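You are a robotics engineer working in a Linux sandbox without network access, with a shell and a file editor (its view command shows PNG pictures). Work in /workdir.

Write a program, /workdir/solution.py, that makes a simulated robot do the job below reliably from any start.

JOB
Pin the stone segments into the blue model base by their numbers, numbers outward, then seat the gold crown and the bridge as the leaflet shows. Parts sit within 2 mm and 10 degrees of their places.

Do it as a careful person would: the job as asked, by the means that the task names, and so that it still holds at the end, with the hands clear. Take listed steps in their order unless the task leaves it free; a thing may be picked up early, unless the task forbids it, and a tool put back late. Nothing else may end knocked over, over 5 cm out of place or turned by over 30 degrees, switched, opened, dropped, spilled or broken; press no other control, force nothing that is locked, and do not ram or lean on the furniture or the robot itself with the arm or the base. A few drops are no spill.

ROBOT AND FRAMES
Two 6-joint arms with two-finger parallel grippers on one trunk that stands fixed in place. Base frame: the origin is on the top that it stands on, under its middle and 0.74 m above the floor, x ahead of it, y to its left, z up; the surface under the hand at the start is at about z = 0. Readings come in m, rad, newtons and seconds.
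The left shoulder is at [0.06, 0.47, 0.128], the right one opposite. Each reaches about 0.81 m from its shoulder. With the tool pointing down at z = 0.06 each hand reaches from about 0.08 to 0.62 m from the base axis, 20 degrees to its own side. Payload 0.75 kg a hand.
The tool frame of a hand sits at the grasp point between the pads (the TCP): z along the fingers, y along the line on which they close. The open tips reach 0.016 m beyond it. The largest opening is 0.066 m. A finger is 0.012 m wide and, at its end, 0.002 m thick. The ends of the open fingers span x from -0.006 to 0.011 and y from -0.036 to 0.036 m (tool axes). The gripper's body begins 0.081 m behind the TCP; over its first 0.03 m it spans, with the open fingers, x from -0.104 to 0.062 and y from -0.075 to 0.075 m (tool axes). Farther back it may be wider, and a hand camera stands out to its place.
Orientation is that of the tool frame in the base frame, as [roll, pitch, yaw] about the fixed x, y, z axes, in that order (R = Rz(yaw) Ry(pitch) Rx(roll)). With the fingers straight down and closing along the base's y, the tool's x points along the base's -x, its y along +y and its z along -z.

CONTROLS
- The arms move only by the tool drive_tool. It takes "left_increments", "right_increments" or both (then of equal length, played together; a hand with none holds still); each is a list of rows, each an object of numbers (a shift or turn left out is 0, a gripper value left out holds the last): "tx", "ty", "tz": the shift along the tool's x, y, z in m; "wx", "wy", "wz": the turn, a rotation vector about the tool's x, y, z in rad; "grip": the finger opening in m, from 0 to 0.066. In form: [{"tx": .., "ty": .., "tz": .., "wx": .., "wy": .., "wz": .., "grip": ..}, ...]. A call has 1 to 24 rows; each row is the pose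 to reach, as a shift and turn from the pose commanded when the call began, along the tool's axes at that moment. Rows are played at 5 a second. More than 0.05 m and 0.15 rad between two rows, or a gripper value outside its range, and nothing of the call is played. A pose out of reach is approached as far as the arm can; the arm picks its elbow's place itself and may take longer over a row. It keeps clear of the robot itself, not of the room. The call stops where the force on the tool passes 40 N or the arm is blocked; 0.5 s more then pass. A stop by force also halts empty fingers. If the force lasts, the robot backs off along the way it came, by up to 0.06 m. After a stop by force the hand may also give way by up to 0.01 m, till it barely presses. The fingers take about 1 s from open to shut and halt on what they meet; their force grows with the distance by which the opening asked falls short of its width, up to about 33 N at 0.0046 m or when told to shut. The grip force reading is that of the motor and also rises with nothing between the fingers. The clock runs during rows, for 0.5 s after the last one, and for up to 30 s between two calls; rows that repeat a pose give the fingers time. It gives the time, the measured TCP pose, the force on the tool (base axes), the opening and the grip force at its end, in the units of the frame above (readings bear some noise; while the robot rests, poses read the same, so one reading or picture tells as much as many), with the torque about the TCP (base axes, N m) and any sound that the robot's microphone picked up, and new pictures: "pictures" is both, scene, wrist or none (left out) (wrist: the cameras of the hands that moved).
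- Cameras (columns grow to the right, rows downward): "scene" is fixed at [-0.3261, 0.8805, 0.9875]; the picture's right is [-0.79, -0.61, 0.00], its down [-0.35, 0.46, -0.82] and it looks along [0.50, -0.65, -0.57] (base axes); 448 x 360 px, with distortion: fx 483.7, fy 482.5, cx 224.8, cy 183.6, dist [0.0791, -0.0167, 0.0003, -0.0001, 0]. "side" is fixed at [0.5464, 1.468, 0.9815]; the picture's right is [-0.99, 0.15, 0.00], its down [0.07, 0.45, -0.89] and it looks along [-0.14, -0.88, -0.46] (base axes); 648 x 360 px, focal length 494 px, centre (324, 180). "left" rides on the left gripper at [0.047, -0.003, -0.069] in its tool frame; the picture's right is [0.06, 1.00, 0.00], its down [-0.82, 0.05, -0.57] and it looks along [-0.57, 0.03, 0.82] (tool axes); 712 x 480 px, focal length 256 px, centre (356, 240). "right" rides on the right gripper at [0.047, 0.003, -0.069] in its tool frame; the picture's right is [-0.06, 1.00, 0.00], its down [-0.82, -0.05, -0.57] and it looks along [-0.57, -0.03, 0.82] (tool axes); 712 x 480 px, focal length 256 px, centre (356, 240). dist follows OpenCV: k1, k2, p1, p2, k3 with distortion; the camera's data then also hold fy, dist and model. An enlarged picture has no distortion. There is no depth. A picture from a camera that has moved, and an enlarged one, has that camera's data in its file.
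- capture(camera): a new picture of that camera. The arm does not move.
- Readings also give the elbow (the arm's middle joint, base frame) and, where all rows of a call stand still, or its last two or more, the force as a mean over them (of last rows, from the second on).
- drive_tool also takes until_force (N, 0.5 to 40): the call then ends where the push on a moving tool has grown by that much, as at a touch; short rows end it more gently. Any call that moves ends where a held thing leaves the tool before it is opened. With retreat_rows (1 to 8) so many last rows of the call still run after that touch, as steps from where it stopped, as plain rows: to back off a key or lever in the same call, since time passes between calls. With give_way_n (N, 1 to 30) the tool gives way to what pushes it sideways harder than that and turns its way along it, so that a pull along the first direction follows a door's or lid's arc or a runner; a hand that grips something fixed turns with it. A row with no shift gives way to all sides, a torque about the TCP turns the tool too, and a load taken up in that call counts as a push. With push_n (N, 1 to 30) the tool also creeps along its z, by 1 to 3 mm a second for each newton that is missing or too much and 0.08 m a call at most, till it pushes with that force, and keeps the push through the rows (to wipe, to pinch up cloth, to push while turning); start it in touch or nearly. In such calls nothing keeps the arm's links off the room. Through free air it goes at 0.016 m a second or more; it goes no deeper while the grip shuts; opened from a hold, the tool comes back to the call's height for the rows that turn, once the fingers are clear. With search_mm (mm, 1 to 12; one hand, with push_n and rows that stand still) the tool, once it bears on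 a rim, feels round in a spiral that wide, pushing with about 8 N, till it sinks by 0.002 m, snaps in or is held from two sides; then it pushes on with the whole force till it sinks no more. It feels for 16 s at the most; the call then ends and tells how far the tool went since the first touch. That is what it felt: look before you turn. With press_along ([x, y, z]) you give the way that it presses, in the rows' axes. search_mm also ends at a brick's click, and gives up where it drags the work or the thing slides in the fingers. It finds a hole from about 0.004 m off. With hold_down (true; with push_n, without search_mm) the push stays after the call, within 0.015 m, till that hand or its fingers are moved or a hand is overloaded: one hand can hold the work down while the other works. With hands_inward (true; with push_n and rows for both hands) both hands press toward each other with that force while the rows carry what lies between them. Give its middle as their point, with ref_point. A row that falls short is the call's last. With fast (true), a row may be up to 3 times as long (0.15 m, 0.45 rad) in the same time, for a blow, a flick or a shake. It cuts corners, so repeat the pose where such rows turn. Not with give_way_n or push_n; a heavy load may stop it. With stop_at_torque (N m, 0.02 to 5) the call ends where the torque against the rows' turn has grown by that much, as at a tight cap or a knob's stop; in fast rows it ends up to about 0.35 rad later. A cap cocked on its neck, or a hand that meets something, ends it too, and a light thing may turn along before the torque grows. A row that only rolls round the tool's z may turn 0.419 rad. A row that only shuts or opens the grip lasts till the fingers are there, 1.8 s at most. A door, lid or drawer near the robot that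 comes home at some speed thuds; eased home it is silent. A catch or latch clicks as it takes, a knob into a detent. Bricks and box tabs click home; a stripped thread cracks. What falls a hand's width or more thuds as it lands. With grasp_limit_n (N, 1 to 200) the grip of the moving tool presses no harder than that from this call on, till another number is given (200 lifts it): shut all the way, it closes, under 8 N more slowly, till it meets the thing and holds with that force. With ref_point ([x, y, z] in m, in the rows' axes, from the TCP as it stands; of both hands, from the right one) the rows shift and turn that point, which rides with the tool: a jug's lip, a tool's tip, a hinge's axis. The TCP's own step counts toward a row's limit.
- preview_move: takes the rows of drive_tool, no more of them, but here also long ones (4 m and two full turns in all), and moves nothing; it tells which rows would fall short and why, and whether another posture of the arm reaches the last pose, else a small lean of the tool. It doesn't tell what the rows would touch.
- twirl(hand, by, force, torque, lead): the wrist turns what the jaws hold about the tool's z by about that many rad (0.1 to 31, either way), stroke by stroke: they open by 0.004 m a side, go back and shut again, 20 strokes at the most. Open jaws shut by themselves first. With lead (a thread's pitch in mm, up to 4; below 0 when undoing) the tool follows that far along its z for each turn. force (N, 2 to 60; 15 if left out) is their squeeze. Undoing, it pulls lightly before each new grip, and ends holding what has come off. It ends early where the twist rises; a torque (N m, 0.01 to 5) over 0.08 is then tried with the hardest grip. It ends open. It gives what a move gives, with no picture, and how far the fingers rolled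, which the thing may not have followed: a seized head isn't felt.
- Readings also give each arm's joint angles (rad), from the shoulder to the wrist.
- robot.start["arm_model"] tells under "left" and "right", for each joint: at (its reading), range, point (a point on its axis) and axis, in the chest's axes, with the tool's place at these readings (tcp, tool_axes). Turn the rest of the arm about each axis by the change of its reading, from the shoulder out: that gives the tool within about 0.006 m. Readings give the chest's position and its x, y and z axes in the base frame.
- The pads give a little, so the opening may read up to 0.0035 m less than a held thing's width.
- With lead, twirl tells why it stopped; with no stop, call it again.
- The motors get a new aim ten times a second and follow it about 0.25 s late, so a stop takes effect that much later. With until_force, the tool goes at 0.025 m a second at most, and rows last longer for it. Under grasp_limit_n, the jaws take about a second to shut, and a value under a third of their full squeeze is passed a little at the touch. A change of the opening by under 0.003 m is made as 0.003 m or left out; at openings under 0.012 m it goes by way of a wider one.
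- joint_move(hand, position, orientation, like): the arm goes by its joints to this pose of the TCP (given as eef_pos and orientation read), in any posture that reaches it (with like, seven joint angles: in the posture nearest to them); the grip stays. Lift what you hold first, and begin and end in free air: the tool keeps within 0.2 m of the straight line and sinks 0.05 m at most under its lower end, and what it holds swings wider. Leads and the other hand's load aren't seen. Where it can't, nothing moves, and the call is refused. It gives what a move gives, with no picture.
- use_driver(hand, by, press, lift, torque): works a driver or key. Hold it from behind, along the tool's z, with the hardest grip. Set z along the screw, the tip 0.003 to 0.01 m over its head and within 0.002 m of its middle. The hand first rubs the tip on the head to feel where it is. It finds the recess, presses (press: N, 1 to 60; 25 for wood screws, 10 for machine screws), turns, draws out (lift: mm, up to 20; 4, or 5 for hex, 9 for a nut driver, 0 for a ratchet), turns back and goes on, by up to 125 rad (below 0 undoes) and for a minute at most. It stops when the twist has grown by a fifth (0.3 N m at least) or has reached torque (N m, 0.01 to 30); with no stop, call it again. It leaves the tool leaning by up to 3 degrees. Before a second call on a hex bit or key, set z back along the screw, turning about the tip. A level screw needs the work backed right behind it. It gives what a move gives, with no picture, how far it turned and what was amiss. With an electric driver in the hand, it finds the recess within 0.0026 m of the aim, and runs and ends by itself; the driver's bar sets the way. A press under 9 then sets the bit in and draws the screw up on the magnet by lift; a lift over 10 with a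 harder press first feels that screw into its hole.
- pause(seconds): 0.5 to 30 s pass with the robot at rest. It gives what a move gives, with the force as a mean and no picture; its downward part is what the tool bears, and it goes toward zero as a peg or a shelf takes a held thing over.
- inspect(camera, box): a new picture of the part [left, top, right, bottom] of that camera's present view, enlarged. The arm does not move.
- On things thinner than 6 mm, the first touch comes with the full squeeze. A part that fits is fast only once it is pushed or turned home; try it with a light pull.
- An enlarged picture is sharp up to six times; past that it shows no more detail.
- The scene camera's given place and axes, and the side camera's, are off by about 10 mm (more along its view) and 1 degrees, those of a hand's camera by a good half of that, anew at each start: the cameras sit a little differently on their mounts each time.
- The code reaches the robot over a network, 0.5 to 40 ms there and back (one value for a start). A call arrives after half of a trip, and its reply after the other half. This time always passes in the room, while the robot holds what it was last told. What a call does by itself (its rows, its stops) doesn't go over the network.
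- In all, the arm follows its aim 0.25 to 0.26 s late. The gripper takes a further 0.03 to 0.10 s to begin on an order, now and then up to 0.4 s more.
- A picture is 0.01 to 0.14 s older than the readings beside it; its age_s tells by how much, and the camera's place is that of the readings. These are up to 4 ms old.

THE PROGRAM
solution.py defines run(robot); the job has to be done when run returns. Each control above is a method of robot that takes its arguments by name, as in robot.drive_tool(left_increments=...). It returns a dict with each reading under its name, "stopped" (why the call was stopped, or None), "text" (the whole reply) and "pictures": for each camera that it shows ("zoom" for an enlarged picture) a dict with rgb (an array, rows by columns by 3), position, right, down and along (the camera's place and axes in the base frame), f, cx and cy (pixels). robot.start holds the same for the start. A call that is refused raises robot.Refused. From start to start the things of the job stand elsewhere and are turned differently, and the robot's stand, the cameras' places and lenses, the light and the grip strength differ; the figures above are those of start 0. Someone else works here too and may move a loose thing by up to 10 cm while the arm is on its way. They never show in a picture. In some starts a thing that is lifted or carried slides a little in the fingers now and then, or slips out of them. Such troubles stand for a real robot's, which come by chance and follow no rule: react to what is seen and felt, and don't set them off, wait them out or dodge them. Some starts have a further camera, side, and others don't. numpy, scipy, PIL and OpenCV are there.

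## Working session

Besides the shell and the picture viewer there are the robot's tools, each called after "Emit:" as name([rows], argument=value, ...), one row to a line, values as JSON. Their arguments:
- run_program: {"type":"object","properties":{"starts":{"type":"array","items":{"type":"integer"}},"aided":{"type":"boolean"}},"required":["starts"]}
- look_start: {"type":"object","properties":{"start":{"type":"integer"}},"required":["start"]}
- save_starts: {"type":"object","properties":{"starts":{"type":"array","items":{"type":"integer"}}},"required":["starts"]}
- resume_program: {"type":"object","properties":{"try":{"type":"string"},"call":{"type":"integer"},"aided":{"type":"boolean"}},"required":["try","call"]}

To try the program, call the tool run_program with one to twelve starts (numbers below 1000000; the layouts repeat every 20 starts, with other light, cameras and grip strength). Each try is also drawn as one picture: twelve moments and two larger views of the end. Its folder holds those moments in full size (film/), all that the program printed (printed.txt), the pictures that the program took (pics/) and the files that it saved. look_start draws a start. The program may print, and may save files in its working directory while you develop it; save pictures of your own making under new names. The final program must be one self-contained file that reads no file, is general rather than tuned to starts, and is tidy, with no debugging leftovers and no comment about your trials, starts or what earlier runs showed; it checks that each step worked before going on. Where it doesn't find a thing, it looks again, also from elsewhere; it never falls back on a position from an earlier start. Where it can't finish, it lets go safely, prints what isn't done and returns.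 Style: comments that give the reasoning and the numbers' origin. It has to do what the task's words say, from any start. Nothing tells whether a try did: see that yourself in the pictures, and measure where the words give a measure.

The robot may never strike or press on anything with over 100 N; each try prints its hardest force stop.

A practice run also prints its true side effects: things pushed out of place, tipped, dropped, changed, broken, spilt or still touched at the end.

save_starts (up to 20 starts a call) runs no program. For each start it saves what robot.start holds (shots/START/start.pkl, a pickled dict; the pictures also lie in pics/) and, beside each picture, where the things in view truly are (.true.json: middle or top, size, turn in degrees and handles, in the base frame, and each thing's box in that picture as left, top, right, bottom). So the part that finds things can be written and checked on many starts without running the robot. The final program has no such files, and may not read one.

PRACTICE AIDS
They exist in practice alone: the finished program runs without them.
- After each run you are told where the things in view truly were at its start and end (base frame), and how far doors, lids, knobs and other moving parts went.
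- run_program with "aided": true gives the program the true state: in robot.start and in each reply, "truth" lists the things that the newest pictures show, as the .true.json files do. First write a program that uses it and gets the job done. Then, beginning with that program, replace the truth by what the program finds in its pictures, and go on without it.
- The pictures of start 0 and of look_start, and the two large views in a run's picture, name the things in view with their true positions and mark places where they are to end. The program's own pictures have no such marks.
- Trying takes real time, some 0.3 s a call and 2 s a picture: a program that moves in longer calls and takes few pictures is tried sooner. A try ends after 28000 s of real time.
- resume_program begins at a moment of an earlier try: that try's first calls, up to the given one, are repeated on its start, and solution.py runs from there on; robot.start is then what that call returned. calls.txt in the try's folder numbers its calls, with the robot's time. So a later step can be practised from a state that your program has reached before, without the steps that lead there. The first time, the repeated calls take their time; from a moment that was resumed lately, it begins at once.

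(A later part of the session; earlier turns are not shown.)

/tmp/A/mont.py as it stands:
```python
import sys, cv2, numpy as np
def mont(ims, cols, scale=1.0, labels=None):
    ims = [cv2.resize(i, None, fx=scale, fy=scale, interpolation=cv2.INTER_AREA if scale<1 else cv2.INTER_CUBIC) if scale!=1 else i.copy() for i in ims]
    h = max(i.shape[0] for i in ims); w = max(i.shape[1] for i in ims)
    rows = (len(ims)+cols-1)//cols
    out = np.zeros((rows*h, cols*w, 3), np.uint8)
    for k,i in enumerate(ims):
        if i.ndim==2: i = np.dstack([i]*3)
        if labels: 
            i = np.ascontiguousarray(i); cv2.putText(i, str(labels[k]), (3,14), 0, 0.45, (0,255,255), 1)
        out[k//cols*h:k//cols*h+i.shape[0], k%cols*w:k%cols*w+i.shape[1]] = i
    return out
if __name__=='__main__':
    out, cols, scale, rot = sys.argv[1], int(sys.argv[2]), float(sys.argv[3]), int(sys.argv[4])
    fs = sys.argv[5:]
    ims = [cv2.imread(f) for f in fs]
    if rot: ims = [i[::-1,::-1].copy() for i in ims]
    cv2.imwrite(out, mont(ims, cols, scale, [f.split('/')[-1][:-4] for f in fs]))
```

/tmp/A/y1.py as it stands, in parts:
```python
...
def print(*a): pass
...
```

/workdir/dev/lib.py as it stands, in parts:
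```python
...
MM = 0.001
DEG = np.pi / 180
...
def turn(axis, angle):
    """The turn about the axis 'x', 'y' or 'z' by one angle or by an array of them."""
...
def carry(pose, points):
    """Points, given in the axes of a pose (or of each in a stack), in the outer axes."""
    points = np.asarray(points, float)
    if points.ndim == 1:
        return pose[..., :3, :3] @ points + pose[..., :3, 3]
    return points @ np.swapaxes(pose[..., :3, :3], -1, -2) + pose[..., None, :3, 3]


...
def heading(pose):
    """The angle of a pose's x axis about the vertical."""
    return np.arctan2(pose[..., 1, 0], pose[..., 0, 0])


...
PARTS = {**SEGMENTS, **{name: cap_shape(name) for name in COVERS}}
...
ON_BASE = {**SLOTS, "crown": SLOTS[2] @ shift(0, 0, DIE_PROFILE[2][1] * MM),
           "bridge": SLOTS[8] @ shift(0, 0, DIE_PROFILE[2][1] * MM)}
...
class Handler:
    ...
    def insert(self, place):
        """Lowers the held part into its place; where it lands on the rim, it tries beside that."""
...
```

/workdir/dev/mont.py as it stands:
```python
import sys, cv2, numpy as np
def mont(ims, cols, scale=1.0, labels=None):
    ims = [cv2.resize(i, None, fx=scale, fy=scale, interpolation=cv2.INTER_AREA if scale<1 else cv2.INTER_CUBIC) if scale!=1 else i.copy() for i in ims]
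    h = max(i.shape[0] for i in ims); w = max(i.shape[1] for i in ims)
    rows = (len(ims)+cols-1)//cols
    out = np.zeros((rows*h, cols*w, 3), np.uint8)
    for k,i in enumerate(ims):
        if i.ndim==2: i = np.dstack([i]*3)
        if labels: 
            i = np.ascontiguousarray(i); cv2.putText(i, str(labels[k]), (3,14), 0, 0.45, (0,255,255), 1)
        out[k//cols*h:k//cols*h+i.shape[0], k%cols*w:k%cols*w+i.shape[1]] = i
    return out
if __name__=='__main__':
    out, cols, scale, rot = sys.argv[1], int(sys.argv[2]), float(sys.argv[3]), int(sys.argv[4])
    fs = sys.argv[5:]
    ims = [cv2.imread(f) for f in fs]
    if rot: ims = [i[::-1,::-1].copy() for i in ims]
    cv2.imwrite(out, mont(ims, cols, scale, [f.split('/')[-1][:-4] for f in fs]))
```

Emit:
run_program(starts=[200,201,203,205,207,209,211,212,214,216,218,219])

```text
start 200: the program ran to its end; ended at 1105 s after 813 calls; force stops 0; side effects: none; picture: runs/039_start200/film.png
truly, at the start (base frame, m): blue model base middle [0.337, -0.216, 0.015], turned 28.0 degrees; molar segment middle [0.186, -0.31, 0.004], turned 135.0 degrees; crown die middle [0.149, -0.121, 0.005], turned -75.0 degrees; three-tooth segment middle [0.143, 0.006, 0.018], turned -173.0 degrees; left incisor segment middle [0.226, -0.14, 0.018], turned 178.0 degrees; right incisor segment middle [0.224, -0.262, 0.018], turned -103.0 degrees; canine segment middle [0.359, -0.405, 0.018], turned -76.0 degrees; premolar die middle [0.282, 0.071, 0.003], turned -34.0 degrees; gap segment middle [0.412, -0.336, 0.005], turned 123.0 degrees; bridge die middle [0.226, 0.036, 0.005], turned 141.0 degrees; gold crown middle [0.366, 0.021, 0.026], turned -91.0 degrees; porcelain bridge middle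 [0.365, -0.029, 0.026], turned -91.0 degrees; incisal pin middle [0.44, 0.512, 0.049], turned -90.0 degrees; green upper model middle [0.343, 0.505, 0.014], turned -90.0 degrees; die rack middle [0.269, -0.395, 0.009], turned -90.0 degrees; post rack middle [0.439, 0.56, 0.012], turned -90.0 degrees
truly, at the end (base frame, m): blue model base middle [0.337, -0.216, 0.015], turned 28.0 degrees; molar segment middle [0.306, -0.215, 0.036], turned -57.0 degrees; crown die middle [0.312, -0.223, 0.035], turned -51.0 degrees; three-tooth segment middle [0.324, -0.233, 0.037], turned -35.0 degrees; left incisor segment middle [0.34, -0.239, 0.037], turned 7.0 degrees; right incisor segment middle [0.353, -0.232, 0.037], turned 48.0 degrees; canine segment middle [0.359, -0.22, 0.037], turned 85.0 degrees; premolar die middle [0.358, -0.208, 0.035], turned 99.0 degrees; gap segment middle [0.357, -0.2, 0.032], turned 107.0 degrees; bridge die middle [0.353, -0.19, 0.035], turned 114.0 degrees; gold crown middle [0.312, -0.223, 0.05], turned -51.0 degrees; porcelain bridge middle [0.355, -0.199, 0.05], turned 107.0 degrees; incisal pin middle [0.44, 0.512, 0.049], turned -90.0 degrees; die rack middle [0.264, -0.396, 0.009], turned -90.0 degrees; green upper model middle [0.343, 0.505, 0.014], turned -90.0 degrees; post rack middle [0.439, 0.56, 0.012], turned -90.0 degrees
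Looking again (part 9): it has not been found.
Planning anew for part 9: it has slid in the fingers.
All nine segments, the crown and the bridge are seated.

start 201: the program ran to its end; ended at 1041 s after 790 calls; force stops 0; side effects: none; picture: runs/039_start201/film.png
truly, at the start (base frame, m): blue model base middle [0.31, -0.181, 0.015], turned -90.0 degrees; molar segment middle [0.186, -0.358, 0.004], turned -98.0 degrees; crown die middle [0.377, -0.39, 0.005], turned -29.0 degrees; three-tooth segment middle [0.129, -0.013, 0.018], turned -119.0 degrees; left incisor segment middle [0.214, -0.184, 0.018], turned -83.0 degrees; right incisor segment middle [0.159, -0.252, 0.018], turned -80.0 degrees; canine segment middle [0.197, -0.458, 0.018], turned 8.0 degrees; premolar die middle [0.312, -0.09, 0.003], turned -8.0 degrees; gap segment middle [0.189, -0.305, 0.005], turned -70.0 degrees; bridge die middle [0.199, -0.045, 0.005], turned 159.0 degrees; gold crown middle [0.364, -0.024, 0.026], turned -81.0 degrees; porcelain bridge middle [0.373, -0.072, 0.026], turned -81.0 degrees; incisal pin middle [0.44, 0.512, 0.049], turned -90.0 degrees; green upper model middle [0.343, 0.505, 0.014], turned -90.0 degrees; die rack middle [0.269, -0.395, 0.009], turned -90.0 degrees; post rack middle [0.439, 0.56, 0.012], turned -90.0 degrees
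truly, at the end (base frame, m): blue model base middle [0.31, -0.181, 0.015], turned -90.0 degrees; molar segment middle [0.326, -0.155, 0.036], turned -176.0 degrees; crown die middle [0.316, -0.156, 0.035], turned -169.0 degrees; three-tooth segment middle [0.3, -0.162, 0.037], turned -152.0 degrees; left incisor segment middle [0.288, -0.173, 0.037], turned -112.0 degrees; right incisor segment middle [0.288, -0.188, 0.037], turned -70.0 degrees; canine segment middle [0.296, -0.199, 0.037], turned -34.0 degrees; premolar die middle [0.306, -0.204, 0.035], turned -20.0 degrees; gap segment middle [0.315, -0.207, 0.032], turned -12.0 degrees; bridge die middle [0.325, -0.208, 0.035], turned -5.0 degrees; gold crown middle [0.316, -0.156, 0.05], turned -170.0 degrees; porcelain bridge middle [0.316, -0.206, 0.05], turned -11.0 degrees; die rack middle [0.265, -0.396, 0.009], turned -91.0 degrees; incisal pin middle [0.44, 0.512, 0.049], turned -90.0 degrees; leaflet middle [0.541, -0.283, 0.133], turned -85.0 degrees; green upper model middle [0.343, 0.505, 0.014], turned -90.0 degrees
Looking again (part 9): it has not been found.
All nine segments, the crown and the bridge are seated.

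start 203: the program ran to its end; ended at 987 s after 763 calls; force stops 0; side effects: none; picture: runs/039_start203/film.png
truly, at the start (base frame, m): blue model base middle [0.352, -0.197, 0.015], turned 164.0 degrees; molar segment middle [0.231, -0.299, 0.024], turned -86.0 degrees; crown die middle [0.205, -0.179, 0.005], turned -35.0 degrees; three-tooth segment middle [0.252, -0.088, 0.018], turned 140.0 degrees; left incisor segment middle [0.066, -0.119, 0.007], turned -52.0 degrees; right incisor segment middle [0.424, -0.306, 0.018], turned 119.0 degrees; canine segment middle [0.173, -0.304, 0.018], turned -22.0 degrees; premolar die middle [0.446, -0.012, 0.003], turned -3.0 degrees; gap segment middle [0.397, -0.421, 0.005], turned 138.0 degrees; bridge die middle [0.164, -0.189, 0.005], turned -53.0 degrees; gold crown middle [0.356, 0.016, 0.026], turned -86.0 degrees; porcelain bridge middle [0.359, -0.033, 0.026], turned -86.0 degrees; crown stand middle [0.357, -0.012, 0.013], turned -86.0 degrees; die rack middle [0.168, -0.053, 0.009], turned -103.0 degrees; purple bite record middle [0.25, 0.14, 0.004], turned -90.0 degrees; upper arm middle [0.375, 0.16, 0.008], turned -90.0 degrees
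truly, at the end (base frame, m): blue model base middle [0.352, -0.197, 0.015], turned 164.0 degrees; molar segment middle [0.373, -0.22, 0.036], turned 79.0 degrees; crown die middle [0.375, -0.21, 0.035], turned 85.0 degrees; three-tooth segment middle [0.374, -0.193, 0.037], turned 101.0 degrees; left incisor segment middle [0.366, -0.178, 0.037], turned 142.0 degrees; right incisor segment middle [0.352, -0.174, 0.037], turned -177.0 degrees; canine segment middle [0.339, -0.179, 0.037], turned -140.0 degrees; premolar die middle [0.331, -0.188, 0.035], turned -126.0 degrees; gap segment middle [0.327, -0.195, 0.032], turned -117.0 degrees; bridge die middle [0.322, -0.205, 0.035], turned -110.0 degrees; gold crown middle [0.376, -0.21, 0.05], turned 84.0 degrees; porcelain bridge middle [0.326, -0.197, 0.05], turned -117.0 degrees; die rack middle [0.23, -0.334, 0.009], turned -86.0 degrees; articulator frame middle [0.307, 0.375, 0.011], turned -90.0 degrees; incisal pin middle [0.44, 0.512, 0.049], turned -90.0 degrees; green upper model middle [0.343, 0.505, 0.014], turned -90.0 degrees
All nine segments, the crown and the bridge are seated.

start 205: the program ran to its end; ended at 934 s after 717 calls; force stops 0; side effects: none; picture: runs/039_start205/film.png
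truly, at the start (base frame, m): blue model base middle [0.206, -0.202, 0.015], turned 97.0 degrees; molar segment middle [0.026, -0.278, 0.004], turned -58.0 degrees; crown die middle [0.351, -0.209, 0.005], turned 80.0 degrees; three-tooth segment middle [0.057, -0.082, 0.018], turned 123.0 degrees; left incisor segment middle [0.079, -0.127, 0.018], turned 172.0 degrees; right incisor segment middle [0.323, -0.319, 0.018], turned -18.0 degrees; canine segment middle [0.378, -0.332, 0.018], turned 178.0 degrees; premolar die middle [0.296, -0.244, 0.003], turned 4.0 degrees; gap segment middle [0.316, -0.399, 0.005], turned -67.0 degrees; bridge die middle [0.353, -0.261, 0.005], turned -161.0 degrees; gold crown middle [0.329, -0.044, 0.026], turned -74.0 degrees; porcelain bridge middle [0.342, -0.091, 0.026], turned -74.0 degrees; incisal pin middle [0.39, 0.512, 0.049], turned -90.0 degrees; post rack middle [0.389, 0.56, 0.012], turned -90.0 degrees; green upper model middle [0.293, 0.505, 0.014], turned -90.0 degrees; leaflet middle [0.558, 0.375, 0.133], turned -90.0 degrees
truly, at the end (base frame, m): blue model base middle [0.206, -0.202, 0.015], turned 97.0 degrees; molar segment middle [0.194, -0.23, 0.036], turned 7.0 degrees; crown die middle [0.204, -0.228, 0.035], turned 17.0 degrees; three-tooth segment middle [0.219, -0.22, 0.037], turned 35.0 degrees; left incisor segment middle [0.229, -0.207, 0.037], turned 75.0 degrees; right incisor segment middle [0.227, -0.193, 0.037], turned 117.0 degrees; canine segment middle [0.217, -0.183, 0.037], turned 153.0 degrees; premolar die middle [0.207, -0.179, 0.035], turned 167.0 degrees; gap segment middle [0.198, -0.177, 0.032], turned 176.0 degrees; bridge die middle [0.188, -0.177, 0.035], turned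 -177.0 degrees; gold crown middle [0.204, -0.228, 0.05], turned 17.0 degrees; porcelain bridge middle [0.196, -0.178, 0.05], turned 176.0 degrees; incisal pin middle [0.39, 0.512, 0.049], turned -90.0 degrees; post rack middle [0.389, 0.56, 0.012], turned -90.0 degrees; die rack middle [0.218, -0.395, 0.009], turned -89.0 degrees; green upper model middle [0.293, 0.505, 0.014], turned -90.0 degrees
All nine segments, the crown and the bridge are seated.

start 207: the program ran to its end; ended at 1017 s after 820 calls; force stops 0; side effects: none; picture: runs/039_start207/film.png
truly, at the start (base frame, m): blue model base middle [0.198, -0.199, 0.015], turned -13.0 degrees; molar segment middle [0.03, -0.309, 0.004], turned -71.0 degrees; crown die middle [0.301, -0.285, 0.005], turned -69.0 degrees; three-tooth segment middle [0.188, 0.1, 0.009], turned 50.0 degrees; left incisor segment middle [0.036, -0.192, 0.018], turned -7.0 degrees; right incisor segment middle [0.098, -0.216, 0.018], turned 168.0 degrees; canine segment middle [0.119, -0.34, 0.018], turned 40.0 degrees; premolar die middle [0.259, -0.001, 0.003], turned 90.0 degrees; gap segment middle [0.305, -0.351, 0.005], turned 133.0 degrees; bridge die middle [0.381, -0.111, 0.005], turned -178.0 degrees; gold crown middle [0.315, -0.053, 0.026], turned -95.0 degrees; porcelain bridge middle [0.311, -0.103, 0.026], turned -95.0 degrees; incisal pin middle [0.39, 0.512, 0.049], turned -90.0 degrees; leaflet middle [0.558, 0.375, 0.133], turned -90.0 degrees; post rack middle [0.389, 0.56, 0.012], turned -90.0 degrees; green upper model middle [0.293, 0.505, 0.014], turned -90.0 degrees
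truly, at the end (base frame, m): blue model base middle [0.198, -0.199, 0.015], turned -13.0 degrees; molar segment middle [0.176, -0.177, 0.036], turned -100.0 degrees; crown die middle [0.175, -0.187, 0.035], turned -93.0 degrees; three-tooth segment middle [0.177, -0.204, 0.037], turned -76.0 degrees; left incisor segment middle [0.186, -0.218, 0.037], turned -35.0 degrees; right incisor segment middle [0.2, -0.222, 0.037], turned 6.0 degrees; canine segment middle [0.213, -0.215, 0.037], turned 43.0 degrees; premolar die middle [0.22, -0.207, 0.035], turned 57.0 degrees; gap segment middle [0.224, -0.199, 0.032], turned 66.0 degrees; bridge die middle [0.228, -0.189, 0.035], turned 73.0 degrees; gold crown middle [0.175, -0.187, 0.05], turned -93.0 degrees; porcelain bridge middle [0.224, -0.197, 0.05], turned 66.0 degrees; die rack middle [0.218, -0.395, 0.009], turned -90.0 degrees; incisal pin middle [0.39, 0.512, 0.049], turned -90.0 degrees; leaflet middle [0.523, -0.241, 0.133], turned -96.0 degrees; crown stand middle [0.312, -0.081, 0.013], turned -94.0 degrees
Planning anew for part 2: it has slid in the fingers.
Planning anew for part 3: it has slid in the fingers.
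Planning anew for part 6: it has slid in the fingers.
All nine segments, the crown and the bridge are seated.

start 209: the program ran to its end; ended at 960 s after 717 calls; force stops 0; side effects: none; picture: runs/039_start209/film.png
truly, at the start (base frame, m): blue model base middle [0.301, -0.218, 0.015], turned -88.0 degrees; molar segment middle [0.427, -0.362, 0.004], turned 9.0 degrees; crown die middle [0.197, -0.211, 0.005], turned 87.0 degrees; three-tooth segment middle [0.312, -0.081, 0.018], turned 117.0 degrees; left incisor segment middle [0.195, -0.046, 0.018], turned -166.0 degrees; right incisor segment middle [0.224, -0.305, 0.018], turned -177.0 degrees; canine segment middle [0.395, -0.284, 0.018], turned -26.0 degrees; premolar die middle [0.37, -0.13, 0.003], turned -82.0 degrees; gap segment middle [0.182, -0.413, 0.005], turned -151.0 degrees; bridge die middle [0.403, -0.216, 0.005], turned -40.0 degrees; gold crown middle [0.404, -0.002, 0.026], turned -108.0 degrees; porcelain bridge middle [0.389, -0.049, 0.026], turned -108.0 degrees; incisal pin middle [0.44, 0.512, 0.049], turned -90.0 degrees; green upper model middle [0.343, 0.505, 0.014], turned -90.0 degrees; post rack middle [0.439, 0.56, 0.012], turned -90.0 degrees; articulator frame middle [0.307, 0.375, 0.011], turned -90.0 degrees
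truly, at the end (base frame, m): blue model base middle [0.301, -0.218, 0.015], turned -88.0 degrees; molar segment middle [0.316, -0.191, 0.036], turned -173.0 degrees; crown die middle [0.306, -0.192, 0.035], turned -167.0 degrees; three-tooth segment middle [0.291, -0.199, 0.037], turned -152.0 degrees; left incisor segment middle [0.279, -0.211, 0.037], turned -110.0 degrees; right incisor segment middle [0.279, -0.225, 0.037], turned -69.0 degrees; canine segment middle [0.288, -0.236, 0.037], turned -31.0 degrees; premolar die middle [0.298, -0.241, 0.035], turned -18.0 degrees; gap segment middle [0.307, -0.243, 0.032], turned -9.0 degrees; bridge die middle [0.317, -0.244, 0.035], turned -2.0 degrees; gold crown middle [0.306, -0.192, 0.05], turned -167.0 degrees; porcelain bridge middle [0.308, -0.243, 0.05], turned -9.0 degrees; incisal pin middle [0.44, 0.512, 0.049], turned -90.0 degrees; green upper model middle [0.343, 0.505, 0.014], turned -90.0 degrees; die rack middle [0.267, -0.396, 0.009], turned -88.0 degrees; post rack middle [0.439, 0.56, 0.012], turned -90.0 degrees
Looking again (part 1): it has not been found.
All nine segments, the crown and the bridge are seated.

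start 211: the program ran to its end; ended at 1090 s after 1097 calls; force stops 0; side effects: none; picture: runs/039_start211/film.png
truly, at the start (base frame, m): blue model base middle [0.327, -0.259, 0.015], turned -65.0 degrees; molar segment middle [0.193, -0.436, 0.004], turned 151.0 degrees; crown die middle [0.358, -0.436, 0.005], turned -86.0 degrees; three-tooth segment middle [0.199, -0.095, 0.018], turned -108.0 degrees; left incisor segment middle [0.156, -0.2, 0.018], turned -78.0 degrees; right incisor segment middle [0.152, -0.345, 0.018], turned 37.0 degrees; canine segment middle [0.218, -0.392, 0.018], turned -87.0 degrees; premolar die middle [0.212, -0.189, 0.003], turned 12.0 degrees; gap segment middle [0.107, -0.325, 0.005], turned 68.0 degrees; bridge die middle [0.156, -0.018, 0.005], turned -43.0 degrees; gold crown middle [0.404, -0.041, 0.026], turned -68.0 degrees; incisal pin middle [0.44, 0.462, 0.049], turned -90.0 degrees; green upper model middle [0.343, 0.455, 0.014], turned -90.0 degrees; post rack middle [0.439, 0.51, 0.012], turned -90.0 degrees; white mounting plate middle [0.349, 0.55, 0.015], turned -90.0 degrees; black mounting plate middle [0.249, 0.45, 0.006], turned -90.0 degrees
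truly, at the end (base frame, m): blue model base middle [0.327, -0.259, 0.015], turned -65.0 degrees; molar segment middle [0.33, -0.228, 0.036], turned -151.0 degrees; crown die middle [0.321, -0.234, 0.035], turned -144.0 degrees; three-tooth segment middle [0.309, -0.246, 0.037], turned -128.0 degrees; left incisor segment middle [0.304, -0.262, 0.037], turned -87.0 degrees; right incisor segment middle [0.309, -0.275, 0.037], turned -45.0 degrees; canine segment middle [0.322, -0.281, 0.037], turned -8.0 degrees; premolar die middle [0.333, -0.282, 0.035], turned 5.0 degrees; gap segment middle [0.342, -0.28, 0.032], turned 13.0 degrees; bridge die middle [0.352, -0.277, 0.035], turned 20.0 degrees; gold crown middle [0.321, -0.234, 0.05], turned -144.0 degrees; porcelain bridge middle [0.343, -0.28, 0.05], turned 14.0 degrees; incisal pin middle [0.44, 0.462, 0.049], turned -90.0 degrees; green upper model middle [0.343, 0.455, 0.014], turned -90.0 degrees; post rack middle [0.439, 0.51, 0.012], turned -90.0 degrees; white mounting plate middle [0.349, 0.55, 0.015], turned -90.0 degrees
Looking again (part 1): a row fell short.
All nine segments, the crown and the bridge are seated.

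start 212: the program ran to its end; ended at 1205 s after 894 calls; force stops 0; side effects: none; picture: runs/039_start212/film.png
truly, at the start (base frame, m): blue model base middle [0.249, -0.21, 0.015], turned -90.0 degrees; molar segment middle [0.286, -0.294, 0.004], turned -100.0 degrees; crown die middle [0.297, -0.383, 0.005], turned 111.0 degrees; three-tooth segment middle [0.085, 0.014, 0.018], turned 45.0 degrees; left incisor segment middle [0.022, -0.173, 0.018], turned 82.0 degrees; right incisor segment middle [0.15, -0.296, 0.018], turned 165.0 degrees; canine segment middle [0.28, -0.331, 0.018], turned 104.0 degrees; premolar die middle [0.464, -0.093, 0.003], turned -175.0 degrees; gap segment middle [0.099, -0.306, 0.005], turned -26.0 degrees; bridge die middle [0.35, -0.247, 0.005], turned 26.0 degrees; gold crown middle [0.314, 0.027, 0.026], turned -82.0 degrees; porcelain bridge middle [0.321, -0.022, 0.026], turned -82.0 degrees; incisal pin middle [0.39, 0.512, 0.049], turned -90.0 degrees; post rack middle [0.389, 0.56, 0.012], turned -90.0 degrees; green upper model middle [0.293, 0.505, 0.014], turned -90.0 degrees; leaflet middle [0.558, 0.375, 0.133], turned -90.0 degrees
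truly, at the end (base frame, m): blue model base middle [0.249, -0.21, 0.015], turned -90.0 degrees; molar segment middle [0.265, -0.183, 0.036], turned -176.0 degrees; crown die middle [0.255, -0.185, 0.035], turned -169.0 degrees; three-tooth segment middle [0.239, -0.19, 0.037], turned -153.0 degrees; left incisor segment middle [0.227, -0.202, 0.037], turned -111.0 degrees; right incisor segment middle [0.227, -0.216, 0.037], turned -70.0 degrees; canine segment middle [0.236, -0.227, 0.037], turned -34.0 degrees; premolar die middle [0.246, -0.233, 0.035], turned -20.0 degrees; gap segment middle [0.254, -0.235, 0.032], turned -12.0 degrees; bridge die middle [0.265, -0.237, 0.035], turned -4.0 degrees; gold crown middle [0.255, -0.185, 0.05], turned -169.0 degrees; porcelain bridge middle [0.256, -0.235, 0.05], turned -11.0 degrees; incisal pin middle [0.39, 0.512, 0.049], turned -90.0 degrees; post rack middle [0.389, 0.56, 0.012], turned -90.0 degrees; leaflet middle [0.558, 0.375, 0.133], turned -90.0 degrees; green upper model middle [0.293, 0.505, 0.014], turned -90.0 degrees
Looking again (part 1): it has not been found.
Looking again (part 7): there is no way to take it to its place.
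Planning anew for part 9: it has slid in the fingers.
All nine segments, the crown and the bridge are seated.

start 214: the program ran to its end; ended at 1457 s after 1180 calls; force stops 0; side effects: none; picture: runs/039_start214/film.png
truly, at the start (base frame, m): blue model base middle [0.261, -0.221, 0.015], turned 170.0 degrees; molar segment middle [0.077, -0.239, 0.004], turned -35.0 degrees; crown die middle [0.086, -0.331, 0.005], turned -168.0 degrees; three-tooth segment middle [0.127, -0.004, 0.018], turned -142.0 degrees; left incisor segment middle [0.37, -0.251, 0.018], turned -28.0 degrees; right incisor segment middle [0.22, -0.361, 0.008], turned -134.0 degrees; canine segment middle [0.187, -0.433, 0.018], turned 168.0 degrees; premolar die middle [0.42, -0.258, 0.003], turned 108.0 degrees; gap segment middle [0.203, -0.323, 0.005], turned -160.0 degrees; bridge die middle [0.297, 0.016, 0.005], turned 151.0 degrees; gold crown middle [0.382, -0.07, 0.026], turned -87.0 degrees; porcelain bridge middle [0.385, -0.119, 0.026], turned -87.0 degrees; incisal pin middle [0.39, 0.512, 0.049], turned -90.0 degrees; leaflet middle [0.558, 0.375, 0.133], turned -90.0 degrees; post rack middle [0.389, 0.56, 0.012], turned -90.0 degrees; die rack middle [0.273, -0.405, 0.009], turned -94.0 degrees
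truly, at the end (base frame, m): blue model base middle [0.261, -0.221, 0.015], turned 170.0 degrees; molar segment middle [0.284, -0.242, 0.036], turned 84.0 degrees; crown die middle [0.285, -0.231, 0.035], turned 91.0 degrees; three-tooth segment middle [0.282, -0.215, 0.037], turned 111.0 degrees; left incisor segment middle [0.273, -0.201, 0.037], turned 148.0 degrees; right incisor segment middle [0.258, -0.199, 0.037], turned -171.0 degrees; canine segment middle [0.246, -0.205, 0.037], turned -134.0 degrees; premolar die middle [0.239, -0.214, 0.035], turned -120.0 degrees; gap segment middle [0.235, -0.222, 0.032], turned -111.0 degrees; bridge die middle [0.232, -0.232, 0.035], turned -104.0 degrees; gold crown middle [0.285, -0.231, 0.05], turned 90.0 degrees; porcelain bridge middle [0.236, -0.224, 0.05], turned -111.0 degrees; incisal pin middle [0.39, 0.512, 0.049], turned -90.0 degrees; die rack middle [0.272, -0.406, 0.009], turned -92.0 degrees; leaflet middle [0.558, 0.375, 0.133], turned -90.0 degrees; crown stand middle [0.385, -0.098, 0.013], turned -88.0 degrees
Looking again (part 5): stopped in row 5 (right hand): the held thing left the tool; the commanded pose is now the measured one.
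Looking again (part 5): stopped in row 5 (right hand): the held thing left the tool; the commanded pose is now the measured one.
Looking again (part 5): stopped in row 6 (right hand): the held thing left the tool; the commanded pose is now the measured one.
Looking again (part 5): stopped in row 6 (right hand): the held thing left the tool; the commanded pose is now the measured one.
Planning anew for part 5: it has slid in the fingers.
Planning anew for part 6: it has slid in the fingers.
All nine segments, the crown and the bridge are seated.

start 216: the program ran to its end; ended at 1076 s after 817 calls; force stops 0; side effects: none; picture: runs/039_start216/film.png
truly, at the start (base frame, m): blue model base middle [0.293, -0.216, 0.015], turned 177.0 degrees; molar segment middle [0.193, -0.236, 0.004], turned -179.0 degrees; crown die middle [0.38, -0.399, 0.005], turned 3.0 degrees; three-tooth segment middle [0.147, 0.005, 0.018], turned -1.0 degrees; left incisor segment middle [0.12, -0.084, 0.018], turned 107.0 degrees; right incisor segment middle [0.094, -0.174, 0.018], turned 123.0 degrees; canine segment middle [0.267, -0.308, 0.018], turned 175.0 degrees; premolar die middle [0.399, -0.223, 0.003], turned 66.0 degrees; gap segment middle [0.147, -0.332, 0.005], turned 69.0 degrees; bridge die middle [0.274, 0.062, 0.005], turned -147.0 degrees; gold crown middle [0.355, 0.009, 0.026], turned -114.0 degrees; porcelain bridge middle [0.335, -0.036, 0.026], turned -114.0 degrees; incisal pin middle [0.39, 0.512, 0.049], turned -90.0 degrees; post rack middle [0.389, 0.56, 0.012], turned -90.0 degrees; green upper model middle [0.293, 0.505, 0.014], turned -90.0 degrees; leaflet middle [0.558, 0.375, 0.133], turned -90.0 degrees
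truly, at the end (base frame, m): blue model base middle [0.293, -0.216, 0.015], turned 177.0 degrees; molar segment middle [0.318, -0.233, 0.036], turned 92.0 degrees; crown die middle [0.318, -0.223, 0.035], turned 98.0 degrees; three-tooth segment middle [0.313, -0.207, 0.037], turned 114.0 degrees; left incisor segment middle [0.302, -0.195, 0.037], turned 155.0 degrees; right incisor segment middle [0.287, -0.194, 0.037], turned -164.0 degrees; canine segment middle [0.276, -0.202, 0.037], turned -127.0 degrees; premolar die middle [0.27, -0.212, 0.035], turned -113.0 degrees; gap segment middle [0.267, -0.22, 0.032], turned -105.0 degrees; bridge die middle [0.266, -0.23, 0.035], turned -98.0 degrees; gold crown middle [0.317, -0.223, 0.05], turned 98.0 degrees; porcelain bridge middle [0.268, -0.222, 0.05], turned -104.0 degrees; incisal pin middle [0.39, 0.512, 0.049], turned -90.0 degrees; post rack middle [0.389, 0.56, 0.012], turned -90.0 degrees; leaflet middle [0.558, 0.375, 0.133], turned -90.0 degrees; green upper model middle [0.293, 0.505, 0.014], turned -90.0 degrees
Looking again (part 1): it has not been found.
Planning anew for part 6: it has slid in the fingers.
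All nine segments, the crown and the bridge are seated.

start 218: the program ran to its end; ended at 1016 s after 744 calls; force stops 0; side effects: none; picture: runs/039_start218/film.png
truly, at the start (base frame, m): blue model base middle [0.31, -0.197, 0.015], turned -81.0 degrees; molar segment middle [0.208, -0.271, 0.004], turned -8.0 degrees; crown die middle [0.404, -0.492, 0.005], turned 171.0 degrees; three-tooth segment middle [0.22, 0.018, 0.018], turned -155.0 degrees; left incisor segment middle [0.169, -0.196, 0.018], turned 109.0 degrees; right incisor segment middle [0.416, -0.278, 0.018], turned -124.0 degrees; canine segment middle [0.408, -0.341, 0.018], turned 125.0 degrees; premolar die middle [0.216, -0.183, 0.003], turned -49.0 degrees; gap segment middle [0.194, -0.361, 0.005], turned -22.0 degrees; bridge die middle [0.231, 0.106, 0.008], turned 77.0 degrees; gold crown middle [0.352, 0.012, 0.026], turned -72.0 degrees; porcelain bridge middle [0.368, -0.035, 0.026], turned -72.0 degrees; die rack middle [0.269, -0.035, 0.009], turned -90.0 degrees; crown stand middle [0.361, -0.014, 0.013], turned -72.0 degrees; die rack middle [0.269, -0.395, 0.009], turned -90.0 degrees; purple bite record middle [0.218, 0.15, 0.004], turned -96.0 degrees
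truly, at the end (base frame, m): blue model base middle [0.31, -0.197, 0.015], turned -81.0 degrees; molar segment middle [0.322, -0.169, 0.036], turned -166.0 degrees; crown die middle [0.312, -0.171, 0.035], turned -160.0 degrees; three-tooth segment middle [0.298, -0.179, 0.037], turned -142.0 degrees; left incisor segment middle [0.288, -0.193, 0.037], turned -102.0 degrees; right incisor segment middle [0.29, -0.207, 0.037], turned -61.0 degrees; canine segment middle [0.3, -0.217, 0.037], turned -24.0 degrees; premolar die middle [0.311, -0.22, 0.035], turned -11.0 degrees; gap segment middle [0.32, -0.221, 0.032], turned -2.0 degrees; bridge die middle [0.33, -0.221, 0.035], turned 5.0 degrees; gold crown middle [0.312, -0.172, 0.05], turned -160.0 degrees; porcelain bridge middle [0.321, -0.22, 0.05], turned -2.0 degrees; die rack middle [0.268, -0.396, 0.009], turned -89.0 degrees; articulator frame middle [0.307, 0.375, 0.011], turned -90.0 degrees; green upper model middle [0.343, 0.505, 0.014], turned -90.0 degrees; incisal table middle [0.304, 0.265, 0.008], turned -90.0 degrees
All nine segments, the crown and the bridge are seated.

start 219: the program ran to its end; ended at 1056 s after 790 calls; force stops 0; side effects: none; picture: runs/039_start219/film.png
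truly, at the start (base frame, m): blue model base middle [0.257, -0.192, 0.015], turned -175.0 degrees; molar segment middle [0.233, -0.289, 0.004], turned 99.0 degrees; crown die middle [0.417, -0.329, 0.005], turned -122.0 degrees; three-tooth segment middle [0.219, 0.023, 0.018], turned -128.0 degrees; left incisor segment middle [0.106, -0.175, 0.018], turned -143.0 degrees; right incisor segment middle [0.33, -0.331, 0.018], turned -176.0 degrees; canine segment middle [0.353, -0.474, 0.018], turned 11.0 degrees; premolar die middle [0.4, 0.065, 0.003], turned -72.0 degrees; gap segment middle [0.116, -0.249, 0.005], turned -4.0 degrees; bridge die middle [0.141, -0.31, 0.005], turned 175.0 degrees; porcelain bridge middle [0.372, -0.052, 0.026], turned -57.0 degrees; incisal pin middle [0.44, 0.512, 0.049], turned -90.0 degrees; green upper model middle [0.343, 0.505, 0.014], turned -90.0 degrees; post rack middle [0.439, 0.56, 0.012], turned -90.0 degrees; articulator frame middle [0.307, 0.375, 0.011], turned -90.0 degrees; die rack middle [0.269, -0.395, 0.009], turned -90.0 degrees
truly, at the end (base frame, m): blue model base middle [0.257, -0.192, 0.015], turned -175.0 degrees; molar segment middle [0.285, -0.205, 0.036], turned 99.0 degrees; crown die middle [0.282, -0.195, 0.035], turned 105.0 degrees; three-tooth segment middle [0.275, -0.18, 0.037], turned 123.0 degrees; left incisor segment middle [0.262, -0.169, 0.037], turned 164.0 degrees; right incisor segment middle [0.248, -0.17, 0.037], turned -155.0 degrees; canine segment middle [0.238, -0.18, 0.037], turned -119.0 degrees; premolar die middle [0.234, -0.191, 0.035], turned -105.0 degrees; gap segment middle [0.232, -0.199, 0.032], turned -96.0 degrees; bridge die middle [0.232, -0.209,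 0.035], turned -89.0 degrees; gold crown middle [0.282, -0.195, 0.05], turned 105.0 degrees; porcelain bridge middle [0.233, -0.201, 0.05], turned -96.0 degrees; die rack middle [0.267, -0.396, 0.009], turned -90.0 degrees; incisal pin middle [0.44, 0.512, 0.049], turned -90.0 degrees; green upper model middle [0.343, 0.505, 0.014], turned -90.0 degrees; post rack middle [0.439, 0.56, 0.012], turned -90.0 degrees
Looking again (part 1): something is no longer in its place.
All nine segments, the crown and the bridge are seated.
```

```bash
cd /workdir; md5sum solution.py dev/final_039.py; ls runs/039_start214 runs/039_start214/film; cat dev/fin.py; grep -n "SLOTS" dev/src/d_models.py; sed -n 1,25p dev/src/d_models.py
```

```text
becdaf9e3a6d10411c0d8f55ac5de23c  solution.py
becdaf9e3a6d10411c0d8f55ac5de23c  dev/final_039.py
runs/039_start214:
calls.txt
film
film.png
pics
printed.txt
solution.py

runs/039_start214/film:
00_0s.png
01_50s.png
02_90s.png
03_156s.png
04_250s.png
05_345s.png
06_531s.png
07_700s.png
08_861s.png
09_1062s.png
10_1242s.png
11_1457s.png
"""pictures of a final run, posed with a dev run's calibration of the same start"""
from dbg import *
def fpic(run,n,D):
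    f=sorted(glob.glob('/workdir/runs/%s/pics/%03d_*.png'%(run,n)))[0]
    c=json.load(open(f[:-4]+'.json')); c['rgb']=cv2.imread(f)[...,::-1].copy()
    reading=joints_for(given_pose(c)@inverse(D['given']))
    hand=link_poses(reading+D['offsets'])[3]
    p=Picture(c,hand@D['camera']); p.hand=hand; p.reading=reading; p.opening=0.0093; p.load=np.zeros((0,3)); return p
10:SLOTS = {number: shift(x * MM, y * MM, 0) @ turn("z", (angle - 90) * DEG)


BASE_TOP = 30 * MM
SLOT_SIZE = (3.3, 7.54)
# The middle (mm) of each of the base's slots 1 to 9, and the way outward there (degrees).
SLOT_PLACES = [(-26.87, 18.13, -175.9), (-25.63, 7.94, -169.3), (-20.51, -7.27, -152.9),
               (-7.88, -19.97, -111.9), (6.93, -20.33, -70.9), (18.27, -11.12, -33.6),
               (23.21, -1.04, -19.8), (25.54, 7.52, -11.1), (26.84, 17.72, -4.3)]
# A segment's axes: the origin where the pin leaves the stone, y outward, z up to the teeth.
SLOTS = {number: shift(x * MM, y * MM, 0) @ turn("z", (angle - 90) * DEG)
         for number, (x, y, angle) in enumerate(SLOT_PLACES, 1)}
HALF_OUTLINE = [(11.11, -39.26), (29.25, -29.19), (44.39, -1.93), (44.39, 30.32), (37.35, 35.39)]
BASE_OUTLINE = HALF_OUTLINE + [(-x, y) for x, y in reversed(HALF_OUTLINE)]


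def slot_outline(pose):
    return carry(pose, np.array(rectangle(*SLOT_SIZE, 0)) * MM) / MM


BLUE_BLOCK = Shape([Loft([[(x, y, z) for x, y in BASE_OUTLINE] for z in (-14, 0)], "blue", spacing=1.5)])
# With the dark disc under it, and the three studs on that.
BASE = Shape(BLUE_BLOCK.lofts + [Loft([circle(56, z, corners=16) for z in (-30, -14)], "dark", spacing=50)] +
             [Loft([circle(3.5, z, x, y, 6) for z in (-14, -9)], "white", spacing=50)
              for x, y in ((0, 39), (-42, -18), (42, -18))])
```

View /workdir/runs/039_start214/film.png

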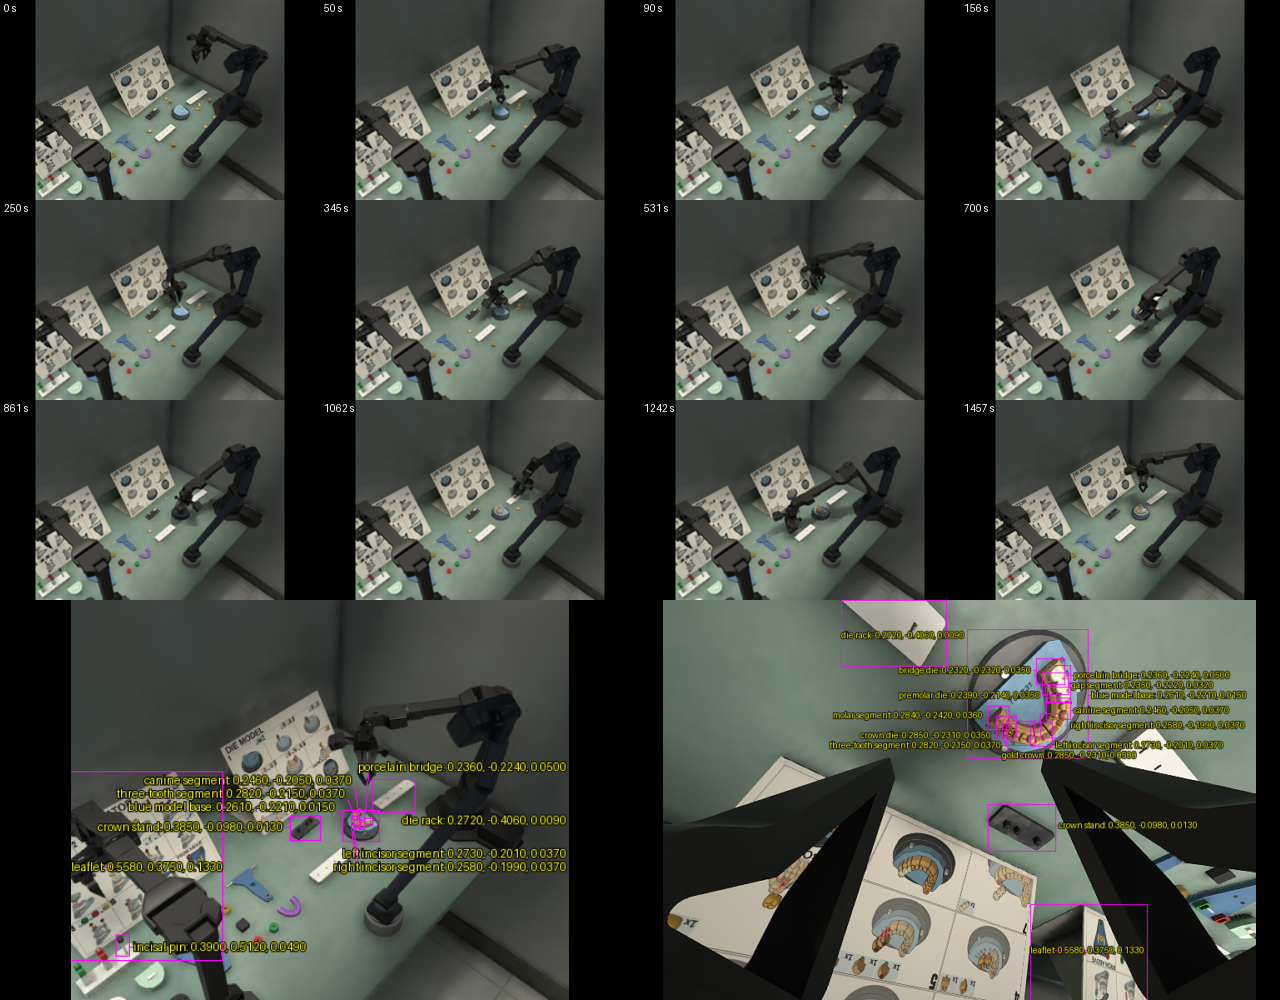

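```bash
cd /workdir/dev; cat > t_end.py <<'E'
from dbg import *
# base, segments 1..9, crown, bridge: x y z turn, as run 039 reported them at the end
T={200:"337 -216 15 28;306 -215 36 -57;312 -223 35 -51;324 -233 37 -35;340 -239 37 7;353 -232 37 48;359 -220 37 85;358 -208 35 99;357 -200 32 107;353 -190 35 114;312 -223 50 -51;355 -199 50 107",
201:"310 -181 15 -90;326 -155 36 -176;316 -156 35 -169;300 -162 37 -152;288 -173 37 -112;288 -188 37 -70;296 -199 37 -34;306 -204 35 -20;315 -207 32 -12;325 -208 35 -5;316 -156 50 -170;316 -206 50 -11",
203:"352 -197 15 164;373 -220 36 79;375 -210 35 85;374 -193 37 101;366 -178 37 142;352 -174 37 -177;339 -179 37 -140;331 -188 35 -126;327 -195 32 -117;322 -205 35 -110;376 -210 50 84;326 -197 50 -117",
205:"206 -202 15 97;194 -230 36 7;204 -228 35 17;219 -220 37 35;229 -207 37 75;227 -193 37 117;217 -183 37 153;207 -179 35 167;198 -177 32 176;188 -177 35 -177;204 -228 50 17;196 -178 50 176",
207:"198 -199 15 -13;176 -177 36 -100;175 -187 35 -93;177 -204 37 -76;186 -218 37 -35;200 -222 37 6;213 -215 37 43;220 -207 35 57;224 -199 32 66;228 -189 35 73;175 -187 50 -93;224 -197 50 66",
209:"301 -218 15 -88;316 -191 36 -173;306 -192 35 -167;291 -199 37 -152;279 -211 37 -110;279 -225 37 -69;288 -236 37 -31;298 -241 35 -18;307 -243 32 -9;317 -244 35 -2;306 -192 50 -167;308 -243 50 -9",
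211:"327 -259 15 -65;330 -228 36 -151;321 -234 35 -144;309 -246 37 -128;304 -262 37 -87;309 -275 37 -45;322 -281 37 -8;333 -282 35 5;342 -280 32 13;352 -277 35 20;321 -234 50 -144;343 -280 50 14",
212:"249 -210 15 -90;265 -183 36 -176;255 -185 35 -169;239 -190 37 -153;227 -202 37 -111;227 -216 37 -70;236 -227 37 -34;246 -233 35 -20;254 -235 32 -12;265 -237 35 -4;255 -185 50 -169;256 -235 50 -11",
214:"261 -221 15 170;284 -242 36 84;285 -231 35 91;282 -215 37 111;273 -201 37 148;258 -199 37 -171;246 -205 37 -134;239 -214 35 -120;235 -222 32 -111;232 -232 35 -104;285 -231 50 90;236 -224 50 -111",
216:"293 -216 15 177;318 -233 36 92;318 -223 35 98;313 -207 37 114;302 -195 37 155;287 -194 37 -164;276 -202 37 -127;270 -212 35 -113;267 -220 32 -105;266 -230 35 -98;317 -223 50 98;268 -222 50 -104",
218:"310 -197 15 -81;322 -169 36 -166;312 -171 35 -160;298 -179 37 -142;288 -193 37 -102;290 -207 37 -61;300 -217 37 -24;311 -220 35 -11;320 -221 32 -2;330 -221 35 5;312 -172 50 -160;321 -220 50 -2",
219:"257 -192 15 -175;285 -205 36 99;282 -195 35 105;275 -180 37 123;262 -169 37 164;248 -170 37 -155;238 -180 37 -119;234 -191 35 -105;232 -199 32 -96;232 -209 35 -89;282 -195 50 105;233 -201 50 -96"}
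A={s:np.array([[float(v) for v in r.split()] for r in t.split(';')]) for s,t in T.items()}
want=np.array([carry(ON_BASE[n],PARTS[n].middle)/MM+(0,0,30) for n in PARTS]); wyaw=np.array([heading(ON_BASE[n])/DEG for n in PARTS])
best=None
for off in (0,90,180,270):
    L={s:np.column_stack([((a[1:,:2]-a[0,:2])@turn('z',(a[0,3]+off)*DEG)[:2,:2]),a[1:,2]]) for s,a in A.items()}
    e=np.array([l-want for l in L.values()]); c=e[...,:2].std((0,1)).sum()
    if best is None or c<best[0]: best=(c,off,e)
_,off,e=best; mid=e[...,:2].mean((0,1)); e[...,:2]-=mid; print('base axes turn',off,'origin offset',mid.round(1))
for (s,a),d in zip(A.items(),e):
    dy=(a[1:,3]-a[0,3]-off-wyaw+180+180)%360-180
    print(s,'worst distance %.1f mm, height %.1f mm, turn %.1f deg'%(np.linalg.norm(d,axis=1).max(),abs(d[:,2]).max(),abs(dy).max()))
E
python3 t_end.py; python3 - <<'E'
import glob,cv2,numpy as np,sys
sys.path.insert(0,'/workdir/dev')
from mont import mont
ims=[];lab=[]
for d in sorted(glob.glob('/workdir/runs/039_start*')):
    f=sorted(glob.glob(d+'/pics/*.png')); ims.append(cv2.imread(f[-2])); lab.append(d[-3:])
cv2.imwrite('/tmp/m.png',mont(ims,4,0.48,lab))
E
```

```text
base axes turn 0 origin offset [ 0.  -2.2]
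200 worst distance 1.6 mm, height 0.4 mm, turn 0.9 deg
201 worst distance 1.0 mm, height 0.4 mm, turn 0.9 deg
203 worst distance 1.1 mm, height 0.4 mm, turn 0.9 deg
205 worst distance 1.2 mm, height 0.4 mm, turn 4.1 deg
207 worst distance 1.3 mm, height 0.4 mm, turn 1.1 deg
209 worst distance 0.8 mm, height 0.4 mm, turn 1.1 deg
211 worst distance 1.3 mm, height 0.4 mm, turn 0.9 deg
212 worst distance 0.9 mm, height 0.4 mm, turn 0.9 deg
214 worst distance 1.4 mm, height 0.4 mm, turn 3.9 deg
216 worst distance 1.3 mm, height 0.4 mm, turn 0.9 deg
218 worst distance 1.2 mm, height 0.4 mm, turn 1.9 deg
219 worst distance 1.2 mm, height 0.4 mm, turn 0.9 deg
```

View /tmp/m.png

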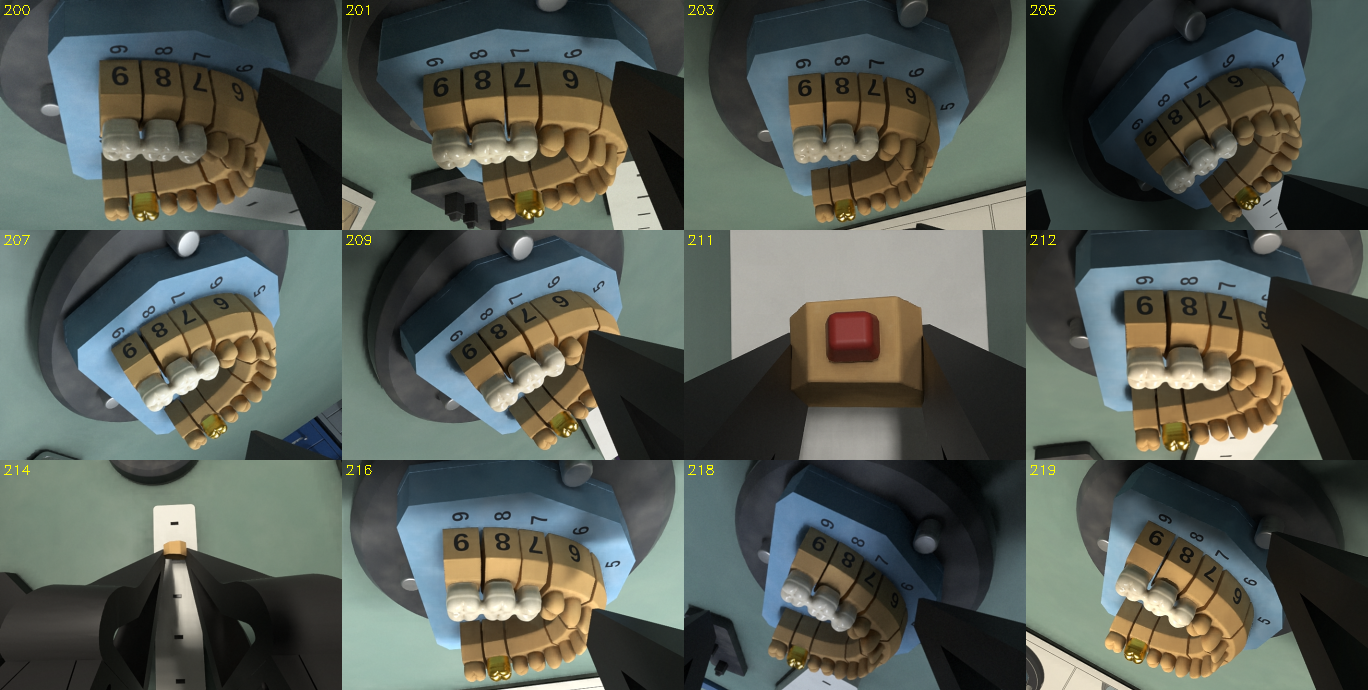

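```bash
cd /workdir/dev; python3 - <<'E'
import glob,cv2,re,os
from mont import mont
num=lambda f:int(os.path.basename(f).split('_')[0])
ims=[];lab=[]
for s in (211,214):
    f=sorted(glob.glob(f'/workdir/runs/039_start{s}/pics/*.png'),key=num); ims.append(cv2.imread(f[-2])); lab.append(str(s))
L=[l.split() for l in open('/workdir/runs/039_start214/calls.txt')]
print(L[0],len(L)); 
caps=[(int(l[0]),float(l[1])) for l in L if l and l[0].isdigit() and l[-1]=='capture']
print([c for c in caps if 450<c[1]<1000])
F=sorted(glob.glob('/workdir/runs/039_start214/pics/*.png'),key=num); print(len(F),[num(f) for f in F if 300<num(f)<720])
cv2.imwrite('/tmp/m.png',mont(ims,2,0.6,lab))
E
```

```text
['1', '0.8', 's', 'joint_move'] 1180
[(390, 515.1), (393, 517.7), (396, 520.3), (399, 522.5), (432, 575.3), (435, 577.7), (438, 579.7), (441, 581.9), (502, 666.0), (505, 668.6), (508, 671.2), (511, 673.4), (546, 719.9), (549, 722.5), (552, 725.0), (555, 727.0), (558, 729.2)]
291 [301, 302, 310, 316, 322, 323, 325, 326, 333, 339, 340, 347, 352, 358, 359, 361, 362, 366, 372, 373, 392, 399, 400, 406, 411, 419, 433, 436, 439, 442, 445, 448, 453, 463, 477, 480, 483, 486, 489, 493, 496, 506, 515, 520, 525, 534, 550, 553, 556, 559, 562, 565, 568, 580, 585, 595, 598, 601, 604, 607, 610, 614, 617, 625, 631, 636, 637, 647, 652, 660, 665, 670, 671, 673, 674, 680, 683, 689, 696, 697, 701, 702, 704, 705, 717]
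```

View /tmp/m.png

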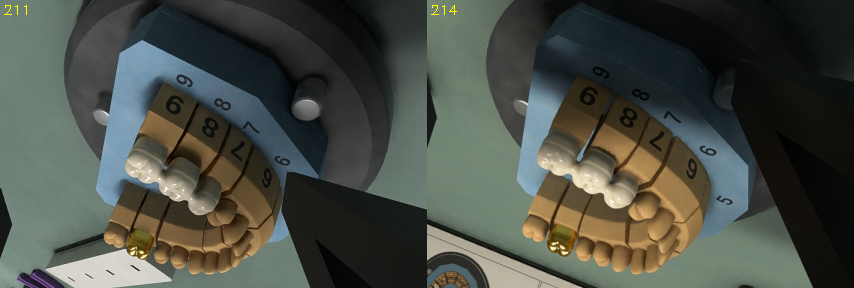

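```bash
cd /workdir/dev; python3 - <<'E'
import glob,cv2,os
from mont import mont
num=lambda f:int(os.path.basename(f).split('_')[0])
F={num(f):f for f in glob.glob('/workdir/runs/039_start214/pics/*.png')}
ids=[406,411,419,448,453,463,493,496,506,515,520,525,534,568,580,585,610,614,617,625]
cv2.imwrite('/tmp/m.png',mont([cv2.imread(F[i]) for i in ids],5,0.4,ids))
E
```

```text
(no output)
```

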